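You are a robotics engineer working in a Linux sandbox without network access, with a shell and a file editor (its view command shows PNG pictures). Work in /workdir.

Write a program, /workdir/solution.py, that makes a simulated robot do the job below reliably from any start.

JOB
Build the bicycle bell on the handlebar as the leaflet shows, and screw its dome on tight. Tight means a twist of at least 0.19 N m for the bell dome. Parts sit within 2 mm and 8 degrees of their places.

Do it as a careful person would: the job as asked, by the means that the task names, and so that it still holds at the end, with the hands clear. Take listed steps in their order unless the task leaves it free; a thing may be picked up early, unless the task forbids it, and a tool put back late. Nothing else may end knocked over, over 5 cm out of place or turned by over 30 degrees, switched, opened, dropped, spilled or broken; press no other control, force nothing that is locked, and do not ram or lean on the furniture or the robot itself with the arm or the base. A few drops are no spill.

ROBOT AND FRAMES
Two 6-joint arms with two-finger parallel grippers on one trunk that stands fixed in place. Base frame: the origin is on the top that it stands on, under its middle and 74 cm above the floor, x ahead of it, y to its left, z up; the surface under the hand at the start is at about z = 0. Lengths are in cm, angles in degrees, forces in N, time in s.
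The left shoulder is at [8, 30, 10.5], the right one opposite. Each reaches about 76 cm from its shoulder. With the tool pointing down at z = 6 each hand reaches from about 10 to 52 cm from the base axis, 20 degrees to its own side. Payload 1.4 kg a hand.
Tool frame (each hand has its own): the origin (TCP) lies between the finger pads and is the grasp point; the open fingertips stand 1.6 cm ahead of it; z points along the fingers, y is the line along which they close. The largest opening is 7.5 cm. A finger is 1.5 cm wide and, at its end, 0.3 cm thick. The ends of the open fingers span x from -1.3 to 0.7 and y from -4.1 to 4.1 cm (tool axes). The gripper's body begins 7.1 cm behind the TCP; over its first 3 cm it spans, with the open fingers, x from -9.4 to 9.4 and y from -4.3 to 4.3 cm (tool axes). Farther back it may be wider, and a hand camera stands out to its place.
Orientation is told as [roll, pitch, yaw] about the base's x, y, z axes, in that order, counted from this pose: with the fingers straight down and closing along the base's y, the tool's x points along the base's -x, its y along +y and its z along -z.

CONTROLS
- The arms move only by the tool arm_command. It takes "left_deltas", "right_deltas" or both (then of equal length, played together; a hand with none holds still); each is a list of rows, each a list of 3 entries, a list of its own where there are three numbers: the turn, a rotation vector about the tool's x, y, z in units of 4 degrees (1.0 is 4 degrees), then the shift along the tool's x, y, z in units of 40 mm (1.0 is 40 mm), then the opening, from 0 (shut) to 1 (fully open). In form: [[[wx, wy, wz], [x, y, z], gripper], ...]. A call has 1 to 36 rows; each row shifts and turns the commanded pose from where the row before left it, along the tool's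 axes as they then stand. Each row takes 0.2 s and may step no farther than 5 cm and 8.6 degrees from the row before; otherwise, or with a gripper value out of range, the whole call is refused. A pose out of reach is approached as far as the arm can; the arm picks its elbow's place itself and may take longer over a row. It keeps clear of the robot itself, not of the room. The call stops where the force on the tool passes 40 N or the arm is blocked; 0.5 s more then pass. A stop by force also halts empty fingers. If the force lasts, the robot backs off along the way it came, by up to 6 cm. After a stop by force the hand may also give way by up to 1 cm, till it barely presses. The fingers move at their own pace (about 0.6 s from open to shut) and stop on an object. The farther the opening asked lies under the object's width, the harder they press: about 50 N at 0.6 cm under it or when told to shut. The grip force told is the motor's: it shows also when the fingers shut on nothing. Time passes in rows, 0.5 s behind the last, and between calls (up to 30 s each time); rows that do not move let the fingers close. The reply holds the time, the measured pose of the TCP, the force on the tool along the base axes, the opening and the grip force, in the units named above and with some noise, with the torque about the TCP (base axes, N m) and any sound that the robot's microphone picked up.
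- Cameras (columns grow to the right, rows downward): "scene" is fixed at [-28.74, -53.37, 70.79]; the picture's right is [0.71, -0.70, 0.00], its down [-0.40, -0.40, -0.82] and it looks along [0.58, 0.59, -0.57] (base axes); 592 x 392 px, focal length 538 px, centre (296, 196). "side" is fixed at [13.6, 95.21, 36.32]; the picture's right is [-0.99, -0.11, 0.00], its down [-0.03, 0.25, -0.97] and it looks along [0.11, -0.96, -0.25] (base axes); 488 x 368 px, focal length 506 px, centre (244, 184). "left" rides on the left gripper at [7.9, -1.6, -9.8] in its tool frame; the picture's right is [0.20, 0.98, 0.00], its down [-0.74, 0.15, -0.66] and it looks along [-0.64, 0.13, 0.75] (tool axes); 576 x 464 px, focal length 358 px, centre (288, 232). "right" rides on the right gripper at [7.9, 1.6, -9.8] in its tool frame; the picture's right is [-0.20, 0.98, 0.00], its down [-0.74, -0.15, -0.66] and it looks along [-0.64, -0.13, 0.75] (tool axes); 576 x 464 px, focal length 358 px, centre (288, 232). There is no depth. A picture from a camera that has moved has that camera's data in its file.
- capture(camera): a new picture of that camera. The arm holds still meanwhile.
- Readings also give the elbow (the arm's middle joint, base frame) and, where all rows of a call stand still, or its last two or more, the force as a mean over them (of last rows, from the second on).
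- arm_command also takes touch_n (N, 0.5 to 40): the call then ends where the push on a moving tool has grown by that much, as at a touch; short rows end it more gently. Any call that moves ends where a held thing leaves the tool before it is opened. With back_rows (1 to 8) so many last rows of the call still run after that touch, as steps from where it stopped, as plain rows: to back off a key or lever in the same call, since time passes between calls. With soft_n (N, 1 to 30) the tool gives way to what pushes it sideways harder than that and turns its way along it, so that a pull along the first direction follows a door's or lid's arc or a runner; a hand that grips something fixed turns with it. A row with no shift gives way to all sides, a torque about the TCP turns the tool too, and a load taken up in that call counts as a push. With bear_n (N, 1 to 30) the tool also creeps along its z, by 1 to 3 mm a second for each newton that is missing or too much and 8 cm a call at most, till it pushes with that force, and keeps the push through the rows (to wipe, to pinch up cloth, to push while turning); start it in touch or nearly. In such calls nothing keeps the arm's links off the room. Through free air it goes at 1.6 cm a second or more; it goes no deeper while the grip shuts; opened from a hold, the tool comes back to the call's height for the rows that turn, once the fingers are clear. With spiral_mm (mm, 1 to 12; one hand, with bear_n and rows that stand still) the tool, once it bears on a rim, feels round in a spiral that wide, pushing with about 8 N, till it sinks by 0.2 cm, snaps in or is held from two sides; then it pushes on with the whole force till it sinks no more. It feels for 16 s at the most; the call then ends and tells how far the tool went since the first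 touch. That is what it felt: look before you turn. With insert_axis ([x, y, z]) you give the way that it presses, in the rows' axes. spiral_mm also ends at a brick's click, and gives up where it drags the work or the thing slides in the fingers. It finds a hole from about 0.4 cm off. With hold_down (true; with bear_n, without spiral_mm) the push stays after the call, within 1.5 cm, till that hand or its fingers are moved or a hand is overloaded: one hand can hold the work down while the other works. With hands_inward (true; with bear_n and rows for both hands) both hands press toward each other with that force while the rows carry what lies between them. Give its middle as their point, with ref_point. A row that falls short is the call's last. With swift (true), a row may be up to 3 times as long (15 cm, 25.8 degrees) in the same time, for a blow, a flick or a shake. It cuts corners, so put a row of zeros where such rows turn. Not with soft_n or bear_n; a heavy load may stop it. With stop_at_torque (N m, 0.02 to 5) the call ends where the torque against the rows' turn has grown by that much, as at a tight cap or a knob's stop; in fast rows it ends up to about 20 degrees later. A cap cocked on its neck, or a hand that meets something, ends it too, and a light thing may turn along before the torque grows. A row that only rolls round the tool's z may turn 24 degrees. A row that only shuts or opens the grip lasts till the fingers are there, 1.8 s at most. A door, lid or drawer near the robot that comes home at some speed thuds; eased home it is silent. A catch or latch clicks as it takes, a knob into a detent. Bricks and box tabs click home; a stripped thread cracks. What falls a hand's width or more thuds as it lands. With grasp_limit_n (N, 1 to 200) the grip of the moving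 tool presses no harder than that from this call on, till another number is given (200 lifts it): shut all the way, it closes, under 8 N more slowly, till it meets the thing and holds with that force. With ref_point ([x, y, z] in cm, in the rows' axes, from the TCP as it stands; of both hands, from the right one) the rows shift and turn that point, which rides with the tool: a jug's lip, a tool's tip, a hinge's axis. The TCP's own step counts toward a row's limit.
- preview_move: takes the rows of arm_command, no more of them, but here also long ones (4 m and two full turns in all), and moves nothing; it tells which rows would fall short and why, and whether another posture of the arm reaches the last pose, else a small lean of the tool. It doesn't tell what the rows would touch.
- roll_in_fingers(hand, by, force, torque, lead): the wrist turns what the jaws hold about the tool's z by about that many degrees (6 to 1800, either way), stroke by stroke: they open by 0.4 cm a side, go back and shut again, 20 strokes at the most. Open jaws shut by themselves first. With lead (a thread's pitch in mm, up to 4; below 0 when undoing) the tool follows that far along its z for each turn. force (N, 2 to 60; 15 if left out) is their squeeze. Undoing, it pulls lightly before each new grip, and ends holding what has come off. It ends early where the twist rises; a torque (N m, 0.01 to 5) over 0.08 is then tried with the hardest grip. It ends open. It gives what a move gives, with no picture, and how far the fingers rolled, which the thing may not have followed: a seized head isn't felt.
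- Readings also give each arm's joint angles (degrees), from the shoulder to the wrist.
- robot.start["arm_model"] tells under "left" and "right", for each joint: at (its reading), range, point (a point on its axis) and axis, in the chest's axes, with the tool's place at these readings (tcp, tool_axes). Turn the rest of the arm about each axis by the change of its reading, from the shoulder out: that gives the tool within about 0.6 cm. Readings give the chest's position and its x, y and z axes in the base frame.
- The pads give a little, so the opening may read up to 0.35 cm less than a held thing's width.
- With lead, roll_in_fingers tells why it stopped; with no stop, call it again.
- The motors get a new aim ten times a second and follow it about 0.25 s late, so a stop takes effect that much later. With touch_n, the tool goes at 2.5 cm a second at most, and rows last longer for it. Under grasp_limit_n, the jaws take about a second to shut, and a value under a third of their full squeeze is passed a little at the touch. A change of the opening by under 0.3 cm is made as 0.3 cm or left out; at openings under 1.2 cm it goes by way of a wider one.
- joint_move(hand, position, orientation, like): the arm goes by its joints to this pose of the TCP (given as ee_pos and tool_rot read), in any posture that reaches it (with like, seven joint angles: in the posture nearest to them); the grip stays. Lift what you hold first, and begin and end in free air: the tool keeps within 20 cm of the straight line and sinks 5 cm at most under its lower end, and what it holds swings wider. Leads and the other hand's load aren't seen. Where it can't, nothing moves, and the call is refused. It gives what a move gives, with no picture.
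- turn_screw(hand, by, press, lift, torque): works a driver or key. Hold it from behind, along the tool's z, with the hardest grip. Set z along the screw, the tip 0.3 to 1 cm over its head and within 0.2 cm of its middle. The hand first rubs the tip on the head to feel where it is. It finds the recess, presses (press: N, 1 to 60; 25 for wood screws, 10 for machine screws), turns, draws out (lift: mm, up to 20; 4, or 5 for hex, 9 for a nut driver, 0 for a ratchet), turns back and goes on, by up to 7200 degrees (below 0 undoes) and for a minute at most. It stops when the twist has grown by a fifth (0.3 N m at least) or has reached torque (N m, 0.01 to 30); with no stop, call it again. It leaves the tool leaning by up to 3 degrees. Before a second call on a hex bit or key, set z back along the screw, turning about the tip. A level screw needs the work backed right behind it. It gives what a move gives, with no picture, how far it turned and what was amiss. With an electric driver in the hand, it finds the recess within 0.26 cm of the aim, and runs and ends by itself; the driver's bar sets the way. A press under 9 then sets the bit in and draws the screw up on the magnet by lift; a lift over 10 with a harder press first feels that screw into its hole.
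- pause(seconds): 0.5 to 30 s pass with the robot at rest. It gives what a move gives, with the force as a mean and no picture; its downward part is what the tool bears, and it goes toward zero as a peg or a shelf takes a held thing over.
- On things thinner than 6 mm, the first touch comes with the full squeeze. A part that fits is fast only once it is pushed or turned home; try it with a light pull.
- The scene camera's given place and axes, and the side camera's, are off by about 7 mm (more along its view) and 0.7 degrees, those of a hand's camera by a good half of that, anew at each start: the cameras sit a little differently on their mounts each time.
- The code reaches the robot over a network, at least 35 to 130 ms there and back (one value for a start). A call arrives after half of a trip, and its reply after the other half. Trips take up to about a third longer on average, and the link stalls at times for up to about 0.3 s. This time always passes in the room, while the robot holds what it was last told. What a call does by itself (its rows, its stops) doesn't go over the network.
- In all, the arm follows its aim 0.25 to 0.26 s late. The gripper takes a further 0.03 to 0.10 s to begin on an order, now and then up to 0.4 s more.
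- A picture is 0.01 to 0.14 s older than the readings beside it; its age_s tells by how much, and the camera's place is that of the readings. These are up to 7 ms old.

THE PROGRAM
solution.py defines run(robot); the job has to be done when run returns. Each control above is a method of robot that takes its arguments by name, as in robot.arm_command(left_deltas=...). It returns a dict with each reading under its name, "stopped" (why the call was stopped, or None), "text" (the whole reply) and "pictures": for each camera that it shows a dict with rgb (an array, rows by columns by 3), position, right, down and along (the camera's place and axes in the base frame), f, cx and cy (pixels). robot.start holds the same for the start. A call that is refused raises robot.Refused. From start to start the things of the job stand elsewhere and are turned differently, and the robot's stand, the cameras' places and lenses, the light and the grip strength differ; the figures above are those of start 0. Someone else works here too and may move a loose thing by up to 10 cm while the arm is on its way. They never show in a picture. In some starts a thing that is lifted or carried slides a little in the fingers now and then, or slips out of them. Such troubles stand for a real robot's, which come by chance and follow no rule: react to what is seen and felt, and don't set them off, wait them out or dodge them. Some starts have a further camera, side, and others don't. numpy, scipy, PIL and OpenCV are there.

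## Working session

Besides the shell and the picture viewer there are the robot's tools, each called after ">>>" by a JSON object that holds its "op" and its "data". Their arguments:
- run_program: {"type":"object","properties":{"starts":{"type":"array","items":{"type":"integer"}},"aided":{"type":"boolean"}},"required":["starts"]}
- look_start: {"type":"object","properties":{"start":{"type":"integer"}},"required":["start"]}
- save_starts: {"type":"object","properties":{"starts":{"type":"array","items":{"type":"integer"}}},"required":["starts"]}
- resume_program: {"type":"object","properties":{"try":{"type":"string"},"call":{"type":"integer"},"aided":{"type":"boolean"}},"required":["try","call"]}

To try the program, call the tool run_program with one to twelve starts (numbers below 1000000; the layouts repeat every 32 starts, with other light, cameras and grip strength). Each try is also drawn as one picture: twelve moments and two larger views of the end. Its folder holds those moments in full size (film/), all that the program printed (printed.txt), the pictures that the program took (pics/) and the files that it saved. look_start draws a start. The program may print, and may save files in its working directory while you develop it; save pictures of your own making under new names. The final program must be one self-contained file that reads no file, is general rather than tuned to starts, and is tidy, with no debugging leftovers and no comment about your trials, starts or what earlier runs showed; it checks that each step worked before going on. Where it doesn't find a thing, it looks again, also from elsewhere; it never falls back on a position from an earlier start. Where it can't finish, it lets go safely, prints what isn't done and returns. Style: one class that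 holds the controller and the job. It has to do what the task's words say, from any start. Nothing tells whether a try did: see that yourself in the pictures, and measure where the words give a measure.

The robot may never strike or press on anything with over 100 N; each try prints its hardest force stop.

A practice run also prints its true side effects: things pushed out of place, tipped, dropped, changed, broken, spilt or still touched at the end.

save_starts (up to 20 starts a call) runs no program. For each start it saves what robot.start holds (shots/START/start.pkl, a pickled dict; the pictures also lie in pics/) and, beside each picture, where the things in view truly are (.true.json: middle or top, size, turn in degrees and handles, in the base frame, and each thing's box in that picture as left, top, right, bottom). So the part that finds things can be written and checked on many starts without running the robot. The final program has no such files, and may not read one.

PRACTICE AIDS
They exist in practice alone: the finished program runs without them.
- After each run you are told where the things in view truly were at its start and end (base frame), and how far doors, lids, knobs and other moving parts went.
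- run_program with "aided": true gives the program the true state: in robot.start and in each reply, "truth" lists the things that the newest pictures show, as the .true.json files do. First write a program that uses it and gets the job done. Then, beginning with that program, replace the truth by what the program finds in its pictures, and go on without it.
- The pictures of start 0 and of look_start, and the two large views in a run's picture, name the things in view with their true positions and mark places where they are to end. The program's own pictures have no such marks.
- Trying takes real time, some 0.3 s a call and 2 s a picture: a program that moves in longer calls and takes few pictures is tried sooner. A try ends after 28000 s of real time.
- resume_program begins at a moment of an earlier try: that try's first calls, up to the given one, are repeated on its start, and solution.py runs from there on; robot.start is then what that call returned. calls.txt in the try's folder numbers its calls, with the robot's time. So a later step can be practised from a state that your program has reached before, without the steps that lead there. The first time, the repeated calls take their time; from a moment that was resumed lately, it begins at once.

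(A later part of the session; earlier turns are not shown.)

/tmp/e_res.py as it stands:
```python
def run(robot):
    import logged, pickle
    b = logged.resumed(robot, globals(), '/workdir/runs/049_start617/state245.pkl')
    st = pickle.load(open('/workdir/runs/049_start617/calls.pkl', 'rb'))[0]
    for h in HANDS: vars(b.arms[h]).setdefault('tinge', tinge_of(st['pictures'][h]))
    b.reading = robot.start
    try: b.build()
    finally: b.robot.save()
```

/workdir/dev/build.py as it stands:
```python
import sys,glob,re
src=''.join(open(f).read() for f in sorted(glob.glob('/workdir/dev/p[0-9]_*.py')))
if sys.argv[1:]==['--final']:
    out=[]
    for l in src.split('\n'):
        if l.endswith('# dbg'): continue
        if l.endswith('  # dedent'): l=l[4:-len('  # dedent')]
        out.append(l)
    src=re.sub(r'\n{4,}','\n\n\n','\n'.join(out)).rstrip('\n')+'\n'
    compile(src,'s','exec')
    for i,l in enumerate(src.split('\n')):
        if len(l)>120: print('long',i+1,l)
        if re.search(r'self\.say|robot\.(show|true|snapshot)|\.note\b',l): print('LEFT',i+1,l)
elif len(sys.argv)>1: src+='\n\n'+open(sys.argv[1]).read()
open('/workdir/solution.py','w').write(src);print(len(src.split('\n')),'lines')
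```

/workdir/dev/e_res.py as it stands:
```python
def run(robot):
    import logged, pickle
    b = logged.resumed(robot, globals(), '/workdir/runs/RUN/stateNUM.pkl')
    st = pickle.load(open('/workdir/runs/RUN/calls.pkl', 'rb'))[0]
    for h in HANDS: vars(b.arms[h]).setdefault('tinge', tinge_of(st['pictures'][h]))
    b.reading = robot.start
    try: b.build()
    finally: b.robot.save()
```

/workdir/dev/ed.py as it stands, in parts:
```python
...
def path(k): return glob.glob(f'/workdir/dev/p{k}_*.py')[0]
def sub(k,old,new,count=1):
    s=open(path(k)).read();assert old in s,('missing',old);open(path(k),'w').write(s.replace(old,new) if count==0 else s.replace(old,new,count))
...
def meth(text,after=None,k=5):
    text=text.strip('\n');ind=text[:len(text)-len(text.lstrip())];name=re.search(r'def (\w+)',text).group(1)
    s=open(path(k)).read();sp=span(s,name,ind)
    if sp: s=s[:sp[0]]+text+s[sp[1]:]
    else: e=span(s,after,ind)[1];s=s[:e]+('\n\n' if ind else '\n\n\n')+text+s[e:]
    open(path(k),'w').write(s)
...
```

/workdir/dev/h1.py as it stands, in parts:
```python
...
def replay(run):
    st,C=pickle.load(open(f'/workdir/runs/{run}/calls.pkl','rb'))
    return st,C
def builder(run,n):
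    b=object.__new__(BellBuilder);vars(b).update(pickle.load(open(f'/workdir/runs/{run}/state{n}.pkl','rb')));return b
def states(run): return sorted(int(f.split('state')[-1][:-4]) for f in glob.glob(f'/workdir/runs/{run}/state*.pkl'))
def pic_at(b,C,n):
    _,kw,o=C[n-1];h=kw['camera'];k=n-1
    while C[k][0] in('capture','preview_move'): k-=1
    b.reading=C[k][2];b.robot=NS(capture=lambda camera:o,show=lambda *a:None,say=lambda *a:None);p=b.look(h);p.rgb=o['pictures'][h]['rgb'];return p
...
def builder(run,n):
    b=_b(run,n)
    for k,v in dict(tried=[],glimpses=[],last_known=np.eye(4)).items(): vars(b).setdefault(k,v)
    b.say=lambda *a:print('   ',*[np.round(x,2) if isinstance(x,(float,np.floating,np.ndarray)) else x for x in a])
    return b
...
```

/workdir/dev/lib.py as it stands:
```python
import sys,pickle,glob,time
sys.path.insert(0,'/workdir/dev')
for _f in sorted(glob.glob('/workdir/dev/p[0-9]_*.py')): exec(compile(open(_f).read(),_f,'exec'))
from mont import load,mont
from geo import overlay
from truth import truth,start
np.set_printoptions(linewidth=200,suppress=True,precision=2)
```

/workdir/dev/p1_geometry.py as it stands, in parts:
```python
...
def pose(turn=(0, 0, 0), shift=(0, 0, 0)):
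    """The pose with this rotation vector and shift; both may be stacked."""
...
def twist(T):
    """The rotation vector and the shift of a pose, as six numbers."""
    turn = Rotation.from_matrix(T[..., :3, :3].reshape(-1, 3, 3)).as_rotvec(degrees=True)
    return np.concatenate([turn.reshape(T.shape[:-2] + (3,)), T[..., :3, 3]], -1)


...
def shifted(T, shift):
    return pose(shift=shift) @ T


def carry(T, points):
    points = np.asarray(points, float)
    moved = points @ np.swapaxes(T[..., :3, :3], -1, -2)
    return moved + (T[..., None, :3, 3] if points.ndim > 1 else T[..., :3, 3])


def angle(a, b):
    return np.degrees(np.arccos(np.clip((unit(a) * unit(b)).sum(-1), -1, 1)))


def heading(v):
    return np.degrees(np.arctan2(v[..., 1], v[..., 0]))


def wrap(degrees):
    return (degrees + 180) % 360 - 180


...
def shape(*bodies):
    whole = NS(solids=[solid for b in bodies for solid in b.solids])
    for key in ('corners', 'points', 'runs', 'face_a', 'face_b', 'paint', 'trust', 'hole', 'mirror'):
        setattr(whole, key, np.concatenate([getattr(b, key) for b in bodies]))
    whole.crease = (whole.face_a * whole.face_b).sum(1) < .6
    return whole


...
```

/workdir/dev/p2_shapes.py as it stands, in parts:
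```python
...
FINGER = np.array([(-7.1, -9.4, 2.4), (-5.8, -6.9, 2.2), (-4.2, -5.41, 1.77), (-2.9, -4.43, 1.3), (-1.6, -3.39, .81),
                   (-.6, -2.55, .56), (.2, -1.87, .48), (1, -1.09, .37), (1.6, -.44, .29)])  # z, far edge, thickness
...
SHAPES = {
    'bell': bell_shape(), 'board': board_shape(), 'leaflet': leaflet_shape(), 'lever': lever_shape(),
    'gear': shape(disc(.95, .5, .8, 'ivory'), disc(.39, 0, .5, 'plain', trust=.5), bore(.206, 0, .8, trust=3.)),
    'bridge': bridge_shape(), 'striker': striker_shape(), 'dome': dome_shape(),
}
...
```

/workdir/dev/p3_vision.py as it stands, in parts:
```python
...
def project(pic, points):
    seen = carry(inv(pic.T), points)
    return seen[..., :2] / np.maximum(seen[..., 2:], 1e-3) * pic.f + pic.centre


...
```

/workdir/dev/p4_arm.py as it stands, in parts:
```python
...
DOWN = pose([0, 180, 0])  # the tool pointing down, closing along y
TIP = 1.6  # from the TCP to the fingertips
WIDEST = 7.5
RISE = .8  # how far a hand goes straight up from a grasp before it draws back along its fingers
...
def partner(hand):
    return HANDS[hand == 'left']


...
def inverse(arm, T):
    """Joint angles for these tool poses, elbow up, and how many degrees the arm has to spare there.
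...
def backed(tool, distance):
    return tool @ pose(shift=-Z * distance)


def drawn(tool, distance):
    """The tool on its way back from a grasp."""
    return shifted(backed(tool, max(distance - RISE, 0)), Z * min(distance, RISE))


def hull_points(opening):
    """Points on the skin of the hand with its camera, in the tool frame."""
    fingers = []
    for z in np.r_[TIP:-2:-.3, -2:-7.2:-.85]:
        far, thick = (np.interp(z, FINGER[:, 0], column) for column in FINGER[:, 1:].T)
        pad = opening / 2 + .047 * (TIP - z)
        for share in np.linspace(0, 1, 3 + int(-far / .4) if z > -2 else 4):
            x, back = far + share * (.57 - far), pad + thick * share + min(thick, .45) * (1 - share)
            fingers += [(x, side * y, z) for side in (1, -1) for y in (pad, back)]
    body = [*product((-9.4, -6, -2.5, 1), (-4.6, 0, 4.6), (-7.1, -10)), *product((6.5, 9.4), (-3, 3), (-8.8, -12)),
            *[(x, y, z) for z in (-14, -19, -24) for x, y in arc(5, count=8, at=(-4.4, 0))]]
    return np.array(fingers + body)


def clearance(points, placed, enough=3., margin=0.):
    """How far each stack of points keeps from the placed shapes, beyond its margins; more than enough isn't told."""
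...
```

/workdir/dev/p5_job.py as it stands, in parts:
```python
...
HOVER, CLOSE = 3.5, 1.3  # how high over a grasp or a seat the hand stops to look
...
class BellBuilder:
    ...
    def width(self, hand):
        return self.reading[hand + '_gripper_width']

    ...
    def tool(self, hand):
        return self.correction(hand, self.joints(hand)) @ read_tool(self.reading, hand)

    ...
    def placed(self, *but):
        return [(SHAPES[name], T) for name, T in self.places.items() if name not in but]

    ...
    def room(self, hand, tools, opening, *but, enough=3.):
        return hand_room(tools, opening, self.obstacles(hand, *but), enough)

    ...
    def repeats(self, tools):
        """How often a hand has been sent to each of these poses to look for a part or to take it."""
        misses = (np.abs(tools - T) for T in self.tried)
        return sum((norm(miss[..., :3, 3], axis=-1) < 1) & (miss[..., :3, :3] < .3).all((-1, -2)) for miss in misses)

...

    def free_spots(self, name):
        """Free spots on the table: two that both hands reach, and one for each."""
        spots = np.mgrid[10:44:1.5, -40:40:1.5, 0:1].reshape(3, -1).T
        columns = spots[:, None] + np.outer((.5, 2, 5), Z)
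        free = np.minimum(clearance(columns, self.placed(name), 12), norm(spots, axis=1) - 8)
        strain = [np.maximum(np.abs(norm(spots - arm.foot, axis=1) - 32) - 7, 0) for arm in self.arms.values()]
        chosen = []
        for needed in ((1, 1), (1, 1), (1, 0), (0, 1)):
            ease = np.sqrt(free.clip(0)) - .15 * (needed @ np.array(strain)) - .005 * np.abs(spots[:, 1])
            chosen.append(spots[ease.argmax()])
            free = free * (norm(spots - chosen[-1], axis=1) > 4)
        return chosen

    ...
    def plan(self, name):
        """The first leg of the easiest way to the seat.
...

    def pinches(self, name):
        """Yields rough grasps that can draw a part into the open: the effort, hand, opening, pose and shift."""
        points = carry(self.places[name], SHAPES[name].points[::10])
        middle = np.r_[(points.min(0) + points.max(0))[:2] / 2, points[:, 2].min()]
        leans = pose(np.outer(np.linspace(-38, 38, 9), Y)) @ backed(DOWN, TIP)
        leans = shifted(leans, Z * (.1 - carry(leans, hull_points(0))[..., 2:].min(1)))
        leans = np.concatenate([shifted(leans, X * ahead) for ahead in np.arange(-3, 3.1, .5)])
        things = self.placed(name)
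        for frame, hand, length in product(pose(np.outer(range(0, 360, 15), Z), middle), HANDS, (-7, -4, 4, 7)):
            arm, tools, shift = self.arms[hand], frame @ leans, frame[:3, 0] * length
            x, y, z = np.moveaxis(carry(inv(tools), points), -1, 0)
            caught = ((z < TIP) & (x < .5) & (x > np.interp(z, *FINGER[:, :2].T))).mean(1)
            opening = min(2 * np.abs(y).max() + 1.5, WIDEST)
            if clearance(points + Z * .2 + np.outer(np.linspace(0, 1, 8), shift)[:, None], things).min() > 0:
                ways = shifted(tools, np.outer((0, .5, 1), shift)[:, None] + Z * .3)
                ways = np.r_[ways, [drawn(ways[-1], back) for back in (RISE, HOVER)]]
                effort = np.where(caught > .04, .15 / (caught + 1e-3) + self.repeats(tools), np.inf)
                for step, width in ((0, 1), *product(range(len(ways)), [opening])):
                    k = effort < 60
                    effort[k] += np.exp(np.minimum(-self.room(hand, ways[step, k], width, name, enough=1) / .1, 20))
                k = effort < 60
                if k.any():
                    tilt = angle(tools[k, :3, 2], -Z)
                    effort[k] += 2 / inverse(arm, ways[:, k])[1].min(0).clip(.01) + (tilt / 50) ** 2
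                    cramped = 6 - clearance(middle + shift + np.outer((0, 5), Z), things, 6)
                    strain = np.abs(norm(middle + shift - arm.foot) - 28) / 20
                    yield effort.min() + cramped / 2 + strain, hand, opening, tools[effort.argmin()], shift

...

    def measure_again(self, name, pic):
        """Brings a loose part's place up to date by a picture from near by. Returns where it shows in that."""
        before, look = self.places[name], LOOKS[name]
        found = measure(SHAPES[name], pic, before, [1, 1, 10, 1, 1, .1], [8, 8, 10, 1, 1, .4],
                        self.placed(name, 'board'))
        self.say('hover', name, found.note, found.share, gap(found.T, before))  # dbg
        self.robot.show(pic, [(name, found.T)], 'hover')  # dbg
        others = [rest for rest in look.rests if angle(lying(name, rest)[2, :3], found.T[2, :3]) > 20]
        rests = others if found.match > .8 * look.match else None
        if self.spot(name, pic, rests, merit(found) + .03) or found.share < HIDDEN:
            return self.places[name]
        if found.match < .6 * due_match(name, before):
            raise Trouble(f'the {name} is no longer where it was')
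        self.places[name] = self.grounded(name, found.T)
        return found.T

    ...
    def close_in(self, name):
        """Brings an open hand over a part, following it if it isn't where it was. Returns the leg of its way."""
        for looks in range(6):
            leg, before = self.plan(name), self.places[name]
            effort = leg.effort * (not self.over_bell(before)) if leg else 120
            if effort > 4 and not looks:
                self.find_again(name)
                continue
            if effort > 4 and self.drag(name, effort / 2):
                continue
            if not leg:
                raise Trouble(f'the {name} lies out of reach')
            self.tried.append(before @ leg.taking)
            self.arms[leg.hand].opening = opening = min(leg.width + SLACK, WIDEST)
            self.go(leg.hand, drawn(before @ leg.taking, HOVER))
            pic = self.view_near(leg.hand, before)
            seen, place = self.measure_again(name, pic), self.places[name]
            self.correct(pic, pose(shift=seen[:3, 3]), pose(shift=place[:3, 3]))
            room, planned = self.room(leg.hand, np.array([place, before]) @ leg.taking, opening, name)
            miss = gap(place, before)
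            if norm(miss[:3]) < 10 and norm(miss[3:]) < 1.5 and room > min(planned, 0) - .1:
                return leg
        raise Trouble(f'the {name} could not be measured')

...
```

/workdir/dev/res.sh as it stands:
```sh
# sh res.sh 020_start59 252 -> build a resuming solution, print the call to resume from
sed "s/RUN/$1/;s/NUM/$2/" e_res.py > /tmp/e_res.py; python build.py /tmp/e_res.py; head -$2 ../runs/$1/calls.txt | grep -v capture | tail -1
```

View /tmp/a.png

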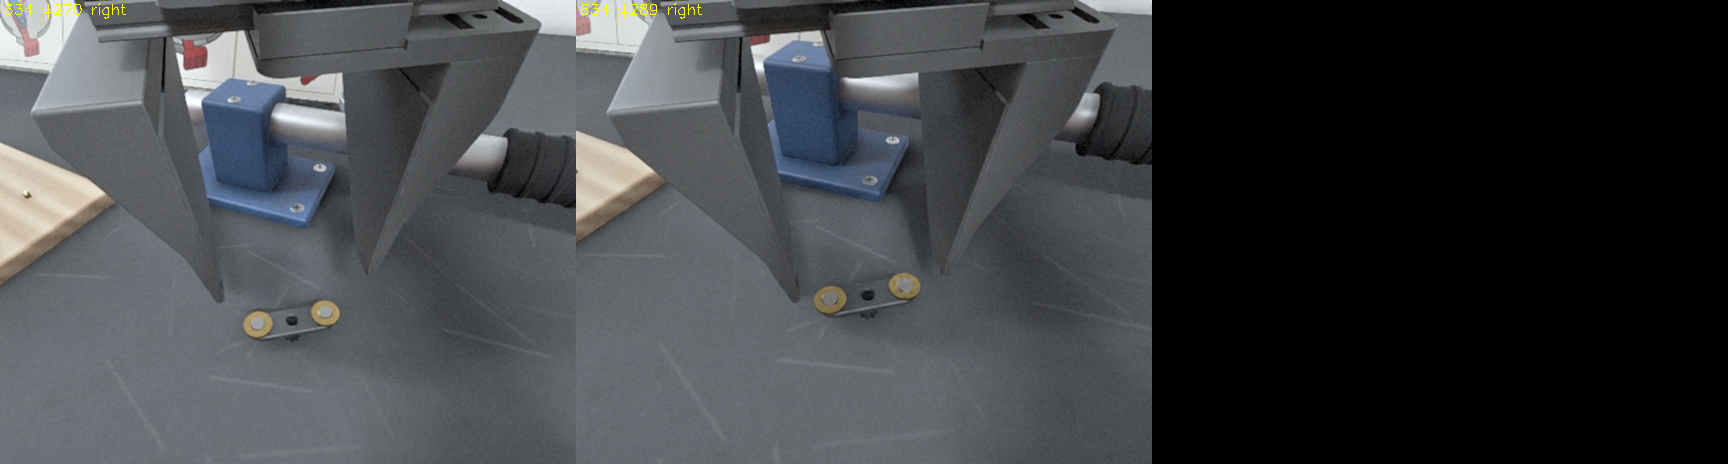

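```bash
cd /workdir/dev; python - <<'E'
import cv2,numpy as np
a=cv2.imread('/workdir/runs/051_start634/film/08_411s.png');print(a.shape)
b=cv2.imread('/workdir/start0/pics/000_side.png');print(b.shape)
a=cv2.resize(a,None,fx=1000/a.shape[1],fy=1000/a.shape[1],interpolation=cv2.INTER_CUBIC)
b=cv2.resize(b,None,fx=a.shape[0]/b.shape[0],fy=a.shape[0]/b.shape[0],interpolation=cv2.INTER_CUBIC)
cv2.imwrite('/tmp/a.png',np.hstack([a,b[:a.shape[0]]]))
E
grep -l "partner" ../runs/051_*/log.txt; grep -h "partner" ../runs/051_*/log.txt | head
```

```text
(400, 640, 3)
(368, 488, 3)
../runs/051_start617/log.txt
../runs/051_start627/log.txt
../runs/051_start631/log.txt
 147.8 #61 partner 0.48 0.98 [-0.24  0.01  0.39  0.08 -0.17 -0.14]
 149.9 #63 partner 0.44 0.95 [ 0.15 -0.04  0.13 -0.13 -0.17 -0.03]
 473.2 #343 partner 0.71 1.0 [ 1.59 -0.4  -1.68  0.48  0.1  -0.27]
 476.1 #346 partner 0.68 1.0 [ 0.91 -0.19  0.26 -0.17  0.18  0.08]
 161.7 #62 partner 0.45 0.98 [ 0.64 -0.13 -0.26 -0.3   0.22  0.12]
 164.3 #65 partner 0.39 0.97 [ 0.05  0.22  0.53  0.03 -0.04  0.02]
```

View /tmp/a.png

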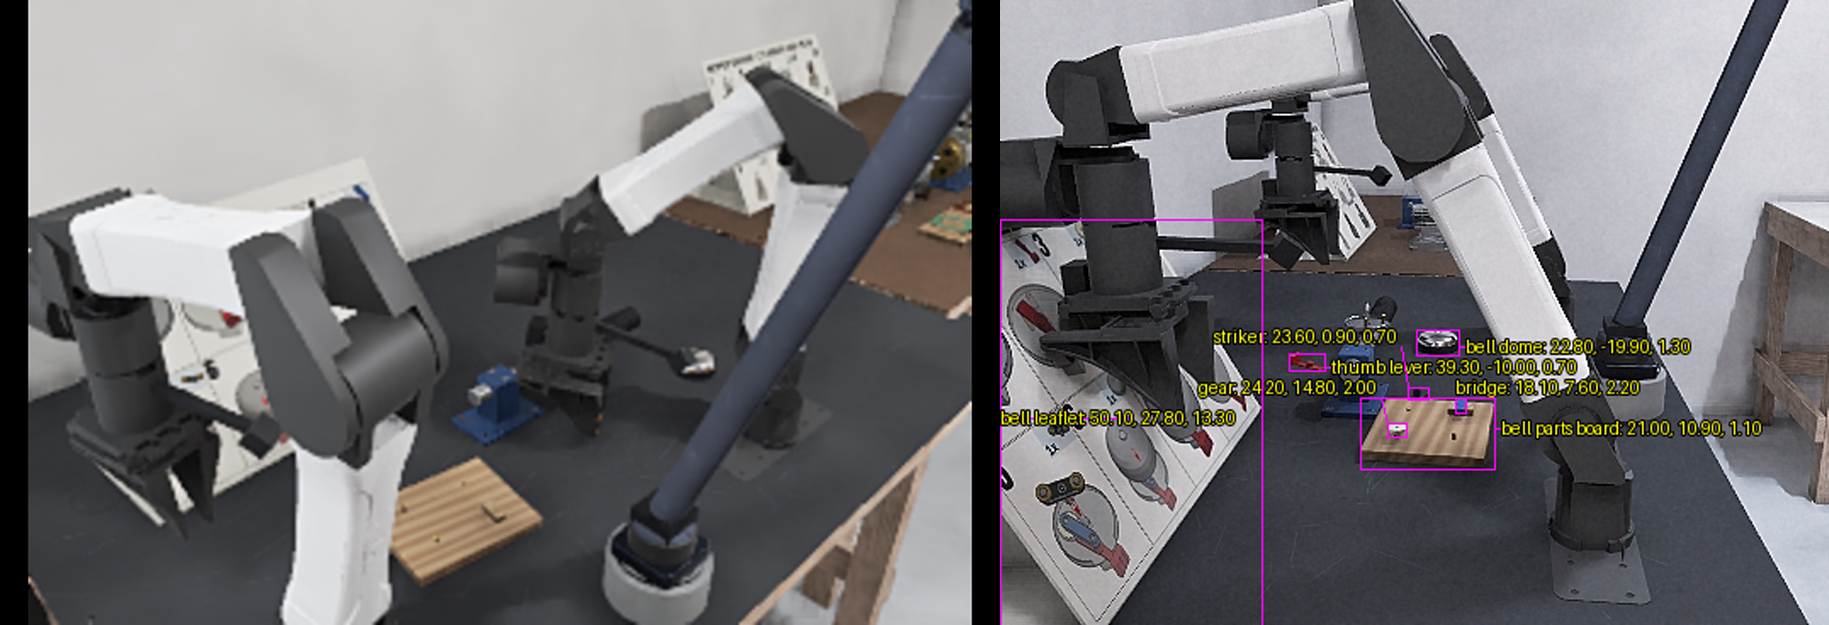

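```bash
cd /workdir/dev; cat full.py; python full.py 051_start617:61 051_start627:343 051_start631:62 || python full.py 051_start627:343,346
```

```text
# python full.py RUN:call,call ... : whole hand pictures, upright, 3 per row
import sys,pickle,numpy as np,cv2
ims=[]
for a in sys.argv[1:]:
    run,ns=a.split(':');st,C=pickle.load(open(f'/workdir/runs/{run}/calls.pkl','rb'))
    off=int(open(f'/workdir/runs/{run}/calls.txt').read().strip().split('\n')[-1].split()[0])-len(C)
    for n in map(int,ns.split(',')):
        while C[n-1-off][0]!='capture': n+=1
        _,kw,o=C[n-1-off];h=kw['camera'];rgb=o['pictures'][h]['rgb']
        im=np.ascontiguousarray(((rgb/255.)**.7*255).astype(np.uint8)[::-1,::-1,::-1]);im=cv2.resize(im,(576,464))
        cv2.putText(im,f'{run[-3:]} #{n} {h}',(3,14),0,.5,(0,255,255));ims.append(im)
ims+=[0*ims[0]]*(-len(ims)%3)
cv2.imwrite('/tmp/a.png',np.vstack([np.hstack(ims[i:i+3]) for i in range(0,len(ims),3)]))
```

View /tmp/a.png

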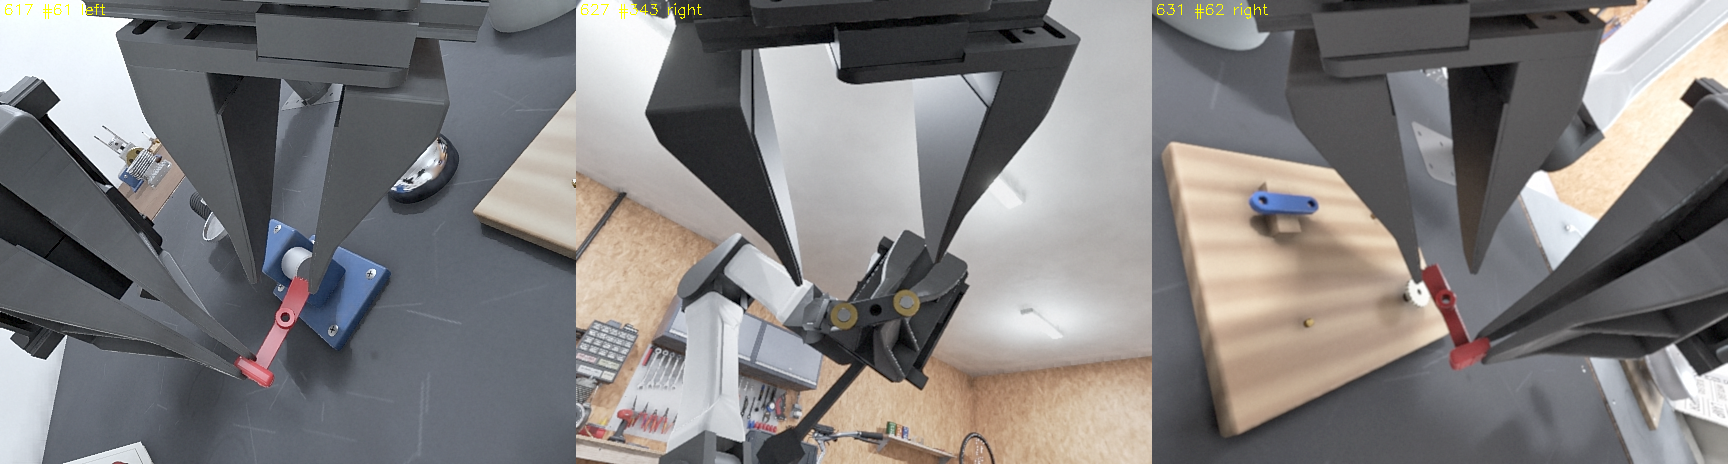

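```bash
cd /workdir/dev; cat > g36.py <<'E'
from h1 import *
import cv2
ims=[]
for run,n in (('051_start627',343),('051_start631',62),('051_start617',61)):
    s=[s for s in states(run) if s>=n][0]; b=builder(run,s); st,C=replay(run)
    pic=pic_at(b,C,n); other=partner(pic.hand); T=b.tool(other); w=b.width(other)
    print(run,s,w)
    k=3
    im=cv2.resize(((pic.rgb/255.)**.55*255).astype(np.uint8)[...,::-1].copy(),None,fx=k,fy=k,interpolation=cv2.INTER_CUBIC)
    def poly(P,c):
        px=(project(pic,carry(T,np.array(P,float)))+.5)*k
        cv2.polylines(im,[px.astype(np.int32)],True,c,1,cv2.LINE_AA)
    for side in (1,-1):
        pad=w/2+.41
        poly([(-9.4,side*pad,-7.1),(.57,side*pad,-7.1),(.57,side*(pad+2.4),-7.1),(-9.4,side*(pad+2.4),-7.1)],(0,255,0))
    poly([(-9.4,4.6,-8.5),(1,4.6,-8.5),(1,-4.6,-8.5),(-9.4,-4.6,-8.5)],(0,255,255))
    c=((project(pic,carry(T,np.array([-4,0,-6.])))+.5)*k).astype(int)
    r=280 if n==343 else 560
    im=cv2.copyMakeBorder(im,900,900,900,900,0)[900+c[1]-r:900+c[1]+r,900+c[0]-r:900+c[0]+r]
    ims.append(cv2.resize(im,(620,620)))
cv2.imwrite('/tmp/a.png',np.hstack(ims))
E
python g36.py
```

```text
051_start627 346 0.68
051_start631 65 0.47
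051_start617 63 0.48
```

View /tmp/a.png

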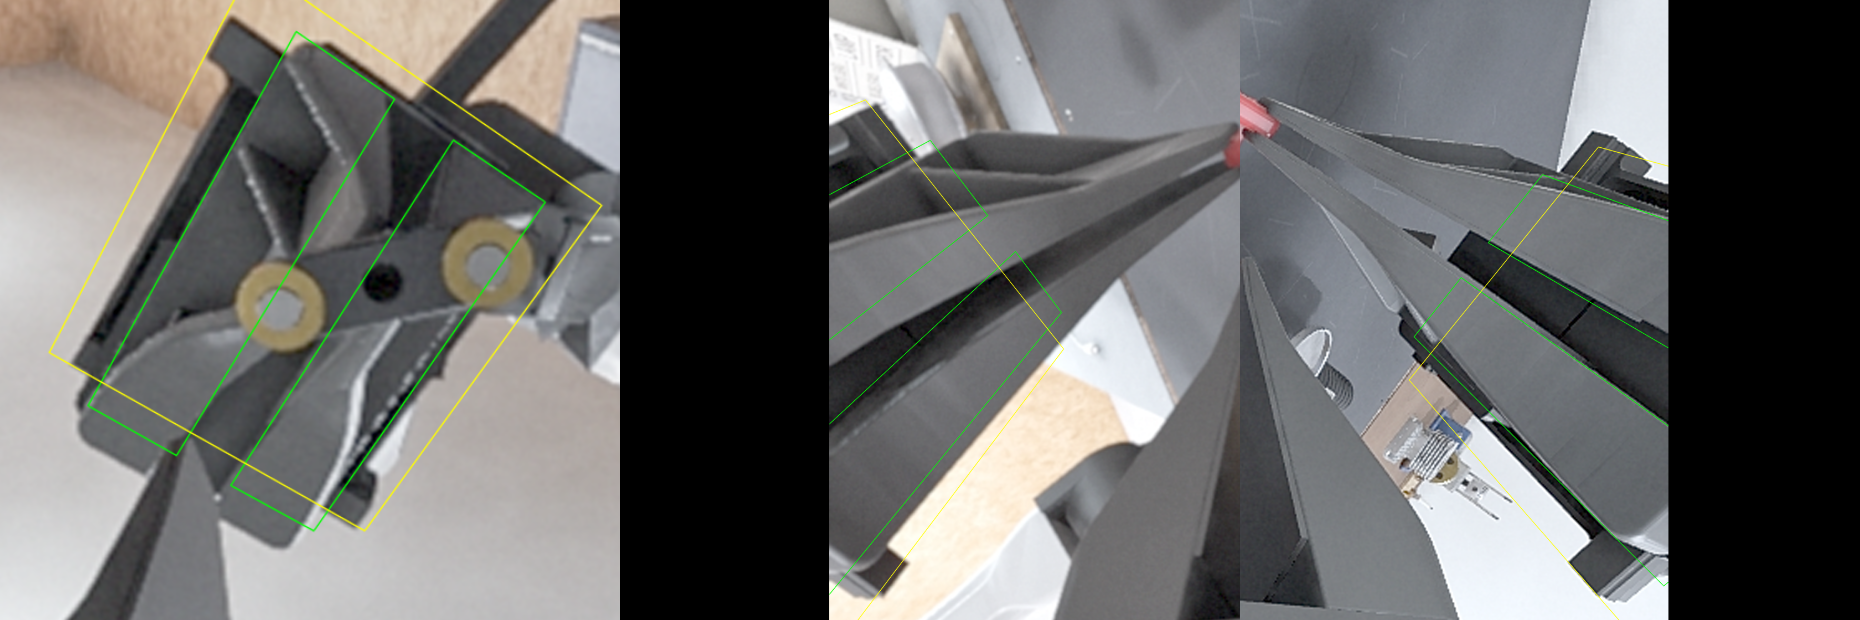

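```bash
cd /workdir/dev; grep -n "def find_leaflet" -A32 p3_vision.py; cat > g37.py <<'E'
from h1 import *
import json,re
for run in sorted(os.path.basename(d) for d in glob.glob('/workdir/runs/051_*')):
    st,C=replay(run); b=builder(run,states(run)[0])
    t=[x for o in [st]+[c[2] for c in C[:40]] for x in o.get('truth',[]) if 'leaflet' in x['name']]
    d=[x for x in C[-1][2].get('truth',[]) if 'dome' in x['name']]
    L=b.places['leaflet']; mid=carry(L,np.array([9.65,0,0])); 
    if not t: print(run,'no truth'); continue
    m=np.array(t[0]['middle']); 
    bellerr=b.places['bell'][:2,3]-np.array([round((b.places['bell'][0,3]-.5)/5)*5+.5, round((b.places['bell'][1,3]+1)/5)*5-1])
    print(run, 'err in leaflet frame',(L[:2,:2].T@(mid[:2]-m[:2])).round(2),'rel bell',(L[:2,:2].T@(mid[:2]-m[:2]-bellerr)).round(2),'yaw',round(wrap(heading(L[:3,0])-90-t[0]['turn']),1), t[0].get('size'))
E
python g37.py
```

```text
232:def find_leaflet(pics, bell):
233-    """The leaflet's pose behind the handlebar, from where its printed face and its bright foot stand out."""
234-    lean = np.array([np.sin(np.radians(LEAFLET_LEAN)), 0, np.cos(np.radians(LEAFLET_LEAN))])
235-    foot, rises = np.outer(np.linspace(-19, 19, 8), Y), np.outer(np.linspace(3, 27, 5), lean)
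236-    face = np.r_[rises - 18 * Y, rises - 6 * Y, rises + 6 * Y, rises + 18 * Y]
237-    beside = np.r_[rises - 24 * Y, rises + 24 * Y]
238-    grid = np.mgrid[-30:31:2, 5:36, -20:51:2].reshape(3, -1).T
239-    poses = bell @ pose(np.outer(grid[:, 0], Z), np.c_[grid[:, 1:], np.full(len(grid), -TABLE_TO_FLOOR)])
240-    scores = np.zeros(len(poses))
241-    for pic in pics:
242-        bright, brush = pic.tints[PAINTS.index('bright')], np.ones((5, 5))
243-        lines = cv2.morphologyEx(pic.tone.mean(2), cv2.MORPH_BLACKHAT, brush) * cv2.dilate(bright, brush)
244-        printed, free = ramp(cv2.blur(lines, (31, 31)), .03, .12), uncovered(pic)
245-        for image, points, weight in ((bright, foot + 1.3 * lean, 2), (bright, foot - 1.5 * X, -2),
246-                                      (printed, face, 1), (printed, beside, -1)):
247-            pixels = project(pic, carry(poses, points))
248-            column, row = np.moveaxis(np.clip(pixels, 0, pic.size - 1).astype(int), -1, 0)
249-            votes = (image - .4 * (weight > 0)) * free
250-            scores += weight * (votes[row, column] * framed(pic, pixels)).sum(1)
251-    return poses[scores.argmax()]Traceback (most recent call last):
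  File "/workdir/dev/g37.py", line 9, in <module>
    m=np.array(t[0]['middle']);
               ~~~~^^^^^^^^^^
KeyError: 'middle'
```

```bash
cd /workdir/dev; python - <<'E'
from h1 import *
st,C=replay('051_start632'); print([x for x in st['truth'] if 'leaflet' in x['name']])
E
```

```text
[{'name': 'bell leaflet', 'centre': [48.0, 7.8, 13.3], 'size': [42.0, 19.3, 26.5], 'yaw': -102.0, 'tilt': 0, 'foot_top_z': [0.0, 26.5]}]
```

```bash
cd /workdir/dev; sed -i "s/t\[0\]\['middle'\]/t[0]['centre']/; s/t\[0\]\['turn'\]/t[0]['yaw']/; s/, t\[0\].get('size'))/)/; s/heading(L\[:3,0\])-90/heading(L[:3,0])-90/" g37.py; python g37.py
```

```text
051_start617 err in leaflet frame [ 0.54 -0.37] rel bell [-0.39 -0.81] yaw -0.3
051_start626 err in leaflet frame [ 1.43 -1.1 ] rel bell [ 0.82 -1.17] yaw 0.0
051_start627 err in leaflet frame [-1.08  1.79] rel bell [-0.71  1.56] yaw 2.7
051_start628 err in leaflet frame [0.72 0.61] rel bell [0.53 0.01] yaw 3.1
051_start629 err in leaflet frame [-0.63  1.72] rel bell [-0.09  1.29] yaw -0.4
051_start630 err in leaflet frame [1.25 0.58] rel bell [0.84 0.58] yaw -0.0
051_start631 err in leaflet frame [0.2  1.37] rel bell [0.03 1.45] yaw -0.5
051_start632 err in leaflet frame [ 0.23 -1.44] rel bell [ 0.3 -1.5] yaw 1.9
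051_start633 err in leaflet frame [-0.13 -0.71] rel bell [ 0.04 -0.36] yaw -1.6
051_start634 err in leaflet frame [1.13 0.46] rel bell [ 0.6  -0.22] yaw 1.7
051_start635 err in leaflet frame [ 0.4  -0.81] rel bell [ 1.03 -0.33] yaw -1.4
051_start636 err in leaflet frame [ 2.18 -1.27] rel bell [ 2.06 -1.05] yaw -1.0
```

```bash
cd /workdir/dev; mkdir -p bak051; cp p?_*.py bak051/; cat ed.py; cat > ed60.py <<'E'
from ed import *
sub(4, """        pad = opening / 2 + .047 * (TIP - z)
        for share in np.linspace(0, 1, 3 + int(-far / .4) if z > -2 else 4):
            x, back = far + share * (.57 - far), pad + thick * share + min(thick, .45) * (1 - share)
""", """        pad, ribs = opening / 2 + .047 * (TIP - z), np.interp(z, (-5, -1), (thick + .3, min(thick, .45)))
        for share in np.linspace(0, 1, 3 + int(-far / .4) if z > -2 else 5):
            x, back = far + share * (.57 - far), pad + thick * share + ribs * (1 - share)
""")
meth('''
    def pinches(self, name):
        """Yields rough grasps that can draw a part into the open: the effort, hand, opening, pose and shift.

        The fingers pass along the whole part, or only along its near end.
        """
        points, things = carry(self.places[name], SHAPES[name].points[::10]), self.placed(name)
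        middle = np.r_[(points.min(0) + points.max(0))[:2] / 2, points[:, 2].min()]
        leans = pose(np.outer(np.linspace(-38, 38, 9), Y)) @ backed(DOWN, TIP)
        leans = shifted(leans, Z * (.1 - carry(leans, hull_points(0))[..., 2:].min(1)))
        leans = np.concatenate([shifted(leans, X * ahead) for ahead in np.arange(-3, 3.1, .5)])
        for frame, length, passed in product(pose(np.outer(range(0, 360, 15), Z), middle), (-7, -4, 4, 7), (9, 1.3)):
            ahead, aside, _ = (carry(inv(frame), points) * [np.sign(length), 1, 1]).T
            aside, shift = aside[ahead > ahead.max() - passed], frame[:3, 0] * length
            tools = frame @ shifted(leans, Y * (aside.min() + aside.max()) / 2)
            x, _, z = np.moveaxis(carry(inv(tools), points), -1, 0)
            caught = (z < TIP) & (x < .5) & (x > np.interp(z, *FINGER[:, :2].T))
            opening = min(np.ptp(aside) + (1.5 if passed > 2 else 1), WIDEST)
            k = (caught.mean(1) > .04) & ~caught[:, ahead < ahead.max() - passed + .3].any(1)
            way = points + Z * .2 + np.outer(np.linspace(0, 1, 8), shift)[:, None]
            if k.any() and clearance(way, things).min() > 0:
                cramped = 6 - clearance(middle + shift + np.outer((0, 5), Z), things, 6)
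                for hand, arm in self.arms.items():
                    effort = .15 / caught[k].mean(1) + self.drag_efforts(hand, name, tools[k], opening, shift)
                    strain = np.abs(norm(middle + shift - arm.foot) - 28) / 20
                    yield effort.min() + cramped / 2 + strain, hand, opening, tools[k][effort.argmin()], shift
''')
meth('''
    def drag_efforts(self, hand, name, tools, opening, shift):
        """How awkward it is to slide the fingers to each of these poses from so far off, and back with the part."""
        ways = shifted(tools, np.outer((0, .5, 1), shift)[:, None] + Z * .3)
        ways = np.r_[ways, [drawn(ways[-1], back) for back in (RISE, HOVER)]]
        effort = self.repeats(tools) + (angle(tools[:, :3, 2], -Z) / 50) ** 2
        for step, width in ((0, 1), *product(range(len(ways)), [opening])):
            k = effort < 60
            effort[k] += np.exp(np.minimum(-self.room(hand, ways[step, k], width, name, enough=1) / .1, 20))
        k = effort < 60
        if k.any():
            effort[k] += 2 / inverse(self.arms[hand], ways[:, k])[1].min(0).clip(.01)
        return effort
''', after='free_spots')
meth('''
    def set_leaflet_back(self, name):
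        """Takes the leaflet to stand farther back if a part lies where its front foot was thought to be."""
        leaflet = self.places['leaflet']
        points = carry(inv(leaflet) @ self.places[name], SHAPES[name].points[::10])
        overlap = .1 - clearance(points, [(SHAPES['leaflet'], np.eye(4))])
        self.places['leaflet'] = leaflet @ pose(shift=X * np.clip(overlap, 0, 2.5) * (points[:, 0].max() < 3))
''', after='measure_again')
sub(5, """        for looks in range(6):
            leg, before""", """        for looks in range(6):
            self.set_leaflet_back(name)
            leg, before""")
E
python ed60.py; python build.py; cat > g38.py <<'E'
from h1 import *
import time
run='051_start632'
for s in [s for s in states(run) if s>=213][:12:3]:
    b=builder(run,s)
    if 'striker' not in b.places: continue
    print(s,twist(b.places['striker']),twist(b.places['leaflet']))
    b.set_leaflet_back('striker'); print(twist(b.places['leaflet']))
    t=time.time(); b.plan('striker'); W=sorted(b.pinches('striker'),key=lambda w:w[0]); print(round(time.time()-t))
    for e,h,o,T,sh in W[:4]: print('  ',round(e,1),h,round(o,2),twist(T@inv(DOWN)),sh)
E
python g38.py
```

```text
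"""edit helpers: meth(name,text) replaces/adds a method in p5, sub(file,old,new)"""
import re,glob
def path(k): return glob.glob(f'/workdir/dev/p{k}_*.py')[0]
def sub(k,old,new,count=1):
    s=open(path(k)).read();assert old in s,('missing',old);open(path(k),'w').write(s.replace(old,new) if count==0 else s.replace(old,new,count))
def span(s,name,ind):
    m=re.search(rf'^{ind}def {name}\(',s,re.M)
    if not m: return None
    n=re.search(rf'\n\n+(?={ind}(def |# -- )|\S)',s[m.start():])
    return m.start(),m.start()+(n.start() if n else len(s)-m.start())
def meth(text,after=None,k=5):
    text=text.strip('\n');ind=text[:len(text)-len(text.lstrip())];name=re.search(r'def (\w+)',text).group(1)
    s=open(path(k)).read();sp=span(s,name,ind)
    if sp: s=s[:sp[0]]+text+s[sp[1]:]
    else: e=span(s,after,ind)[1];s=s[:e]+('\n\n' if ind else '\n\n\n')+text+s[e:]
    open(path(k),'w').write(s)
def drop(name,k=5,ind='    '):
    s=open(path(k)).read();a,b=span(s,name,ind);open(path(k),'w').write(s[:a].rstrip('\n')+s[b:])
2050 lines
218 [ 66.61 -51.34 -62.28  36.06  -0.79   0.39] [  0.     0.   -10.14  38.47   8.05   0.  ]
[  0.     0.   -10.14  38.86   7.98   0.  ]
    no plan 15990.03 8297.98
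7
227 [ 71.69 -53.59 -61.07  36.29  -0.66   0.52] [  0.     0.   -10.14  38.47   8.05   0.  ]
[  0.     0.   -10.14  38.99   7.95   0.  ]
    no plan 384.68 381.89
7
256 [ 71.2  -55.69 -59.37  36.07  -0.87   0.54] [  0.     0.   -10.14  38.47   8.05   0.  ]
[  0.     0.   -10.14  38.95   7.96   0.  ]
    no plan 60673773.2 5700.55
13
   3.4 left 2.93 [ -2.49 -18.89 -14.86  33.92  -0.01   1.8 ] [-3.86  1.04 -0.  ]
   3.4 right 2.93 [ -2.49 -18.89 -14.86  33.92  -0.01   1.8 ] [-3.86  1.04 -0.  ]
   3.5 left 1.54 [-12.43 -16.2  -74.27  34.3    1.18   1.8 ] [-1.81  6.76 -0.  ]
   3.9 left 1.67 [-14.91 -25.83 -58.71  33.97   1.29   1.78] [-3.5   6.06 -0.  ]
268 [ 66.13 -52.28 -63.42  36.21  -1.03   0.38] [  0.     0.   -10.14  38.47   8.05   0.  ]
[  0.     0.   -10.14  39.01   7.95   0.  ]
    no plan 16380.08 4157.27
7
```

```bash
cd /workdir/dev; cat > ed61.py <<'E'
from ed import *
meth('''
    def set_leaflet_back(self, name):
        """Takes the leaflet to stand farther back if a part lies where its front foot was thought to be."""
        leaflets = self.places['leaflet'] @ pose(shift=np.outer(np.arange(0, 2.6, .1), X))
        points = carry(inv(leaflets) @ self.places[name], SHAPES[name].points[::10])
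        self.places['leaflet'] = leaflets[(clearance(points, [(SHAPES['leaflet'], np.eye(4))]) > .1).argmax()]
''')
E
python ed61.py; python build.py; python g38.py
```

```text
2049 lines
218 [ 66.61 -51.34 -62.28  36.06  -0.79   0.39] [  0.     0.   -10.14  38.47   8.05   0.  ]
[  0.     0.   -10.14  39.16   7.92   0.  ]
    no plan 15990.03 8297.98
14
   3.4 left 1.62 [-12.43 -16.2  -74.27  34.33   1.27   1.8 ] [-1.81  6.76 -0.  ]
   3.7 left 3.04 [-24.81 -32.34 -72.07  34.75   1.35   1.71] [-1.81  6.76 -0.  ]
   4.0 left 1.71 [-14.91 -25.83 -58.71  33.97   1.38   1.78] [-3.5   6.06 -0.  ]
   4.1 left 1.62 [-12.43 -16.2  -74.27  34.33   1.27   1.8 ] [-1.04  3.86 -0.  ]
227 [ 71.69 -53.59 -61.07  36.29  -0.66   0.52] [  0.     0.   -10.14  38.47   8.05   0.  ]
[  0.     0.   -10.14  39.26   7.91   0.  ]
    no plan 384.68 381.89
14
   3.3 left 1.56 [-12.43 -16.2  -74.27  34.52   1.38   1.81] [-1.81  6.76 -0.  ]
   3.4 left 2.92 [ -2.49 -18.89 -14.86  34.14   0.2    1.81] [-3.86  1.04 -0.  ]
   3.4 right 2.92 [ -2.49 -18.89 -14.86  34.14   0.2    1.81] [-3.86  1.04 -0.  ]
   3.6 left 1.67 [-14.91 -25.83 -58.71  34.18   1.5    1.79] [-3.5   6.06 -0.  ]
256 [ 71.2  -55.69 -59.37  36.07  -0.87   0.54] [  0.     0.   -10.14  38.47   8.05   0.  ]
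[  0.     0.   -10.14  39.16   7.92   0.  ]
    no plan 60673773.2 5700.55
14
   3.4 left 2.93 [ -2.49 -18.89 -14.86  33.92  -0.01   1.8 ] [-3.86  1.04 -0.  ]
   3.4 left 1.54 [-12.43 -16.2  -74.27  34.3    1.18   1.8 ] [-1.81  6.76 -0.  ]
   3.4 right 2.93 [ -2.49 -18.89 -14.86  33.92  -0.01   1.8 ] [-3.86  1.04 -0.  ]
   3.7 left 2.99 [-18.63 -24.28 -73.35  34.81   1.05   1.78] [-1.81  6.76 -0.  ]
268 [ 66.13 -52.28 -63.42  36.21  -1.03   0.38] [  0.     0.   -10.14  38.47   8.05   0.  ]
[  0.     0.   -10.14  39.36   7.89   0.  ]
    no plan 16380.08 4157.27
14
   3.4 left 1.61 [-12.43 -16.2  -74.27  34.51   1.07   1.79] [-1.81  6.76 -0.  ]
   3.6 left 3.07 [-18.63 -24.28 -73.35  34.93   0.92   1.77] [-1.81  6.76 -0.  ]
   3.8 left 1.73 [-14.91 -25.83 -58.71  34.15   1.18   1.77] [-3.5   6.06 -0.  ]
   4.1 left 1.73 [-14.91 -25.83 -58.71  34.15   1.18   1.77] [-2.    3.46 -0.  ]
```

```bash
cd /workdir/dev; sh res.sh 051_start632 218
```

```text
2059 lines
217 346.8 s arm_command
```

>>> {"op": "resume_program", "data": {"try": "051_start632", "call": 217, "aided": true}}

```text
start 632: the program ran to its end; ended at 833 s after 282 calls; force stops 0; side effects: none; picture: runs/052_start632/film.png
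truly, at the start (base frame, cm): thumb lever middle [20.1, -6.0, 0.7], turned -113.0 degrees; gear middle [18.4, 15.0, 2.0], turned -100.0 degrees; bridge middle [11.4, 8.7, 2.2], turned -100.0 degrees; striker middle [29.3, -3.1, 0.7], turned -91.0 degrees; bell dome middle [15.8, -15.9, 1.3], turned 31.0 degrees; bell leaflet middle [48.0, 7.8, 13.3], turned -102.0 degrees; bell parts board middle [14.8, 11.6, 1.1], turned -100.0 degrees
truly, at the end (base frame, cm): thumb lever middle [23.1, -6.8, 7.9], turned -88.0 degrees; gear middle [25.5, -4.6, 7.6], turned 91.0 degrees; striker middle [25.5, -6.0, 8.4], turned -89.0 degrees; bell dome middle [25.5, -6.0, 9.1], turned -148.0 degrees; bell parts board middle [14.8, 11.6, 1.1], turned -100.0 degrees; bell leaflet middle [49.7, 8.1, 13.3], turned -98.0 degrees; blue plug middle [15.2, 75.0, 0.8], turned 0.0 degrees
The bell is built; the twist on its dome was read as 0.43 N m.
```

```bash
cd /workdir/dev; grep -v "anchor\|rests\|inspect" ../runs/052_start632/log.txt | cut -c1-200 | head -42; cat trk.py; python trk.py 052_start632 leaflet;  python trk.py 052_start632 striker | head -8
```

```text
 346.8 #218 == check lever
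 346.8 #219 == advance striker
 346.8 #219 no plan 15990.03 7964.14
 358.2 #221 spotted striker 0.52 0.74 [112.43 135.13  -4.85  35.45  -0.81   1.48]
 358.2 #221 plan striker right stop 0 total 5.45 efforts 0.33 0.33 pick [  4.48 -17.01  55.73  35.1   -1.05   2.75] put [  4.48 -17.01  55.73  35.1   -1.05   2.75] w 0.78
 369.8 #223 hover striker [ 0.28  0.36  9.62  3.79  7.49  0.11 -0.13 -0.05] 0.94 [10.75  4.73  8.03  0.11 -0.29 -0.06]
 369.8 #223 spotted striker 0.62 1.0 [ 71.26 -54.53 -61.    36.24  -0.95   0.62]
 369.8 #223 no plan 231.81 229.02
 369.8 #223 drag striker 3.25 60.0 left 2.97 [-3.86  1.04 -0.  ] [ -2.49 -18.89 -14.86  34.17  -0.03   1.81]
 407.6 #236 lower bears [-0.05  0.04  0.06  0.02  0.04 -0.08] 0.44 6.2
 408.5 #237 touch [ 0.    0.   -0.12] -0.08 drift [-0.06 -0.03 -0.09 -0.08  0.15 -0.05]
 410.3 #239 hover striker [ 0.  0. -0.  0.  0.  0.  0.  0.] 0.0 [-0.  0.  0.  0.  0.  0.]
 417.1 #245 lower bears [0.17 0.17 0.03 0.04 0.17 0.12] 0.48 4.8
 419.6 #248 dragging 1.03 [ 0.01 -0.41  0.23  0.24  0.02  0.09]
 431.9 #253 spotted striker 0.47 1.0 [ 78.51  -8.88 -10.43  33.45   0.93   0.31]
 431.9 #253 plan striker left stop 0 total 6.4 efforts 1.19 1.19 pick [-7.42  9.27 77.1  33.5   1.16  1.73] put [-7.42  9.27 77.1  33.5   1.16  1.73] w 0.78
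 453.9 #256 hover striker [ 0.41  0.46 13.43 -1.24  0.27 -0.    0.05  0.41] 1.0 [ 2.7  -0.47 -2.37  0.1   0.25 -0.02]
 468.4 #267 lower bears [-0.01  0.25  0.07 -0.06  0.1  -0.07] 0.68 4.5
 469.2 #268 touch [ 0.    0.5  -0.07] -0.07 drift [-0.03 -0.02 -0.49  0.07  0.3   0.06]
 472.5 #271 close striker [0.37 0.45] 1.0 [21.9  -7.91 -0.58 -0.1   0.09  0.  ]
 472.5 #271 true TRUE dz 0.49 free 0.80 tilt 90
 474.3 #272 SHORT 4 4 [ 43.8  28.5  90.9  63.3  96.9 117.5]
 476.0 #274 SHORT 2 1 [ 44.1  28.5  91.1  62.9  98.1 117.6]
 479.4 #278 lower bears [ 3.45 -0.98  0.44 -0.31 -0.23 -0.06] 0.48 4.4
 481.2 #280 grip 0.67 54.5
 481.2 #280 off [-0.   -3.7  -0.    0.28  0.    0.06]
 482.9 #281 SHORT 4 6 [ 44.2  28.   89.1  65.9  98.1 117.7]
 483.9 #283 hold striker [0.33 0.34] [-0.08  2.17  0.03 -0.13 -0.   -0.  ] TRUE dz 0.44 free 0.17 tilt 89
 483.9 #283 meeting 2.17 0.29 [29.87 19.91  8.01] (array([ 0.3, -0.8, -0.6]), array([-0.1, -0.6,  0.8])) (array([-0. ,  0.8, -0.6]), array([ 0.3, -0.5, -0.8])) 4.29
 494.6 #285 hold striker [0.35 0.52] [-3.17 14.74 -1.5   0.09  0.07 -0.02] TRUE dz 0.38 free 0.39 tilt 30
 494.6 #285 tight route [5.51 5.51 5.51 5.51 2.16 0.93 5.51 5.51 5.51 5.51 2.16 0.93]
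 505.8 #289 partner 0.49 1.0 [ 0.85 -1.62  0.14  0.06  0.43  1.01]
 505.8 #289 offered [0.52 0.58] 0.97 [ 1.85  0.31  0.95 -0.02  0.03  0.01]
 508.5 #292 partner 0.45 1.0 [ 0.77  0.04  0.27  0.2  -0.12 -0.08]
 508.5 #292 offered [0.49 0.51] 0.97 [ 1.58  0.46  0.26 -0.01  0.02  0.01]
 513.1 #297 grip 4.13 54.4
 524.7 #302 hold striker [0.66 0.66] [-0.04 -1.32 -0.87 -0.01 -0.03  0.  ] TRUE dz -0.34 free -0.04 tilt 2
 528.9 #306 lower bears [-0.26  0.13 -0.02 -0.05 -0.04 -0.29] 0.12 4.7
 530.7 #308 release 0.9 [0.3 0.3 0.3 0.3 0.3]
 532.6 #309 == advance striker
 532.6 #309 plan striker right stop 1 total 0.49 efforts 0.22 0.26 pick [ 3.14 -3.14 89.95 14.56 -3.97  2.35] put [-0.   -4.   -0.14 25.42 -5.92 10.04] w 4.29
 534.9 #311 hover striker [ 0.72  0.72 -0.19  0.07 -0.07 -0.01 -0.04  0.06] 1.0 [-0.22 -0.15 -1.19  0.03  0.12  0.23]
# python trk.py RUN [name] : where the parts truly were, when changed (aided runs); without name only the last
import pickle,sys,numpy as np
for run in sys.argv[1].split(','):
  st,C=pickle.load(open(f'/workdir/runs/{run}/calls.pkl','rb'));last={}
  for i,(n,kw,o) in enumerate(C):
    for t in o.get('truth') or []:
        v=[round(x,1) for x in t['centre']],t.get('tilt'),t.get('turn',t.get('yaw'))
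        if sys.argv[2:] and sys.argv[2] in t['name'] and (t['name'] not in last or np.abs(np.subtract(v[0],last[t['name']][1][0])).max()>.25 or abs(v[1]-last[t['name']][1][1])>8): print(i+1,v)
        elif sys.argv[2:] and t['name'] in last: continue
        last[t['name']]=i+1,v
  if not sys.argv[2:]: print(run,len(C),{k:v for k,v in last.items() if k in('gear','bridge','striker','thumb lever')})
1 ([48.0, 7.8, 13.3], 0, -102.0)
30 ([48.8, 7.9, 13.3], 0, -100.0)
31 ([49.7, 8.1, 13.3], 0, -98.0)
1 ([35.4, -1.1, 0.6], 90, -75.0)
30 ([35.8, -0.9, 0.6], 87, -45.0)
31 ([33.4, 0.5, 0.7], 90, -15.0)
63 ([33.3, 0.6, 2.3], 89, -15.0)
64 ([33.5, 0.2, 4.2], 89, -15.0)
66 ([29.6, 19.8, 9.5], 30, 12.0)
83 ([14.7, -4.3, 3.9], 2, 0.0)
85 ([14.6, -4.2, 1.3], 3, -1.0)
```

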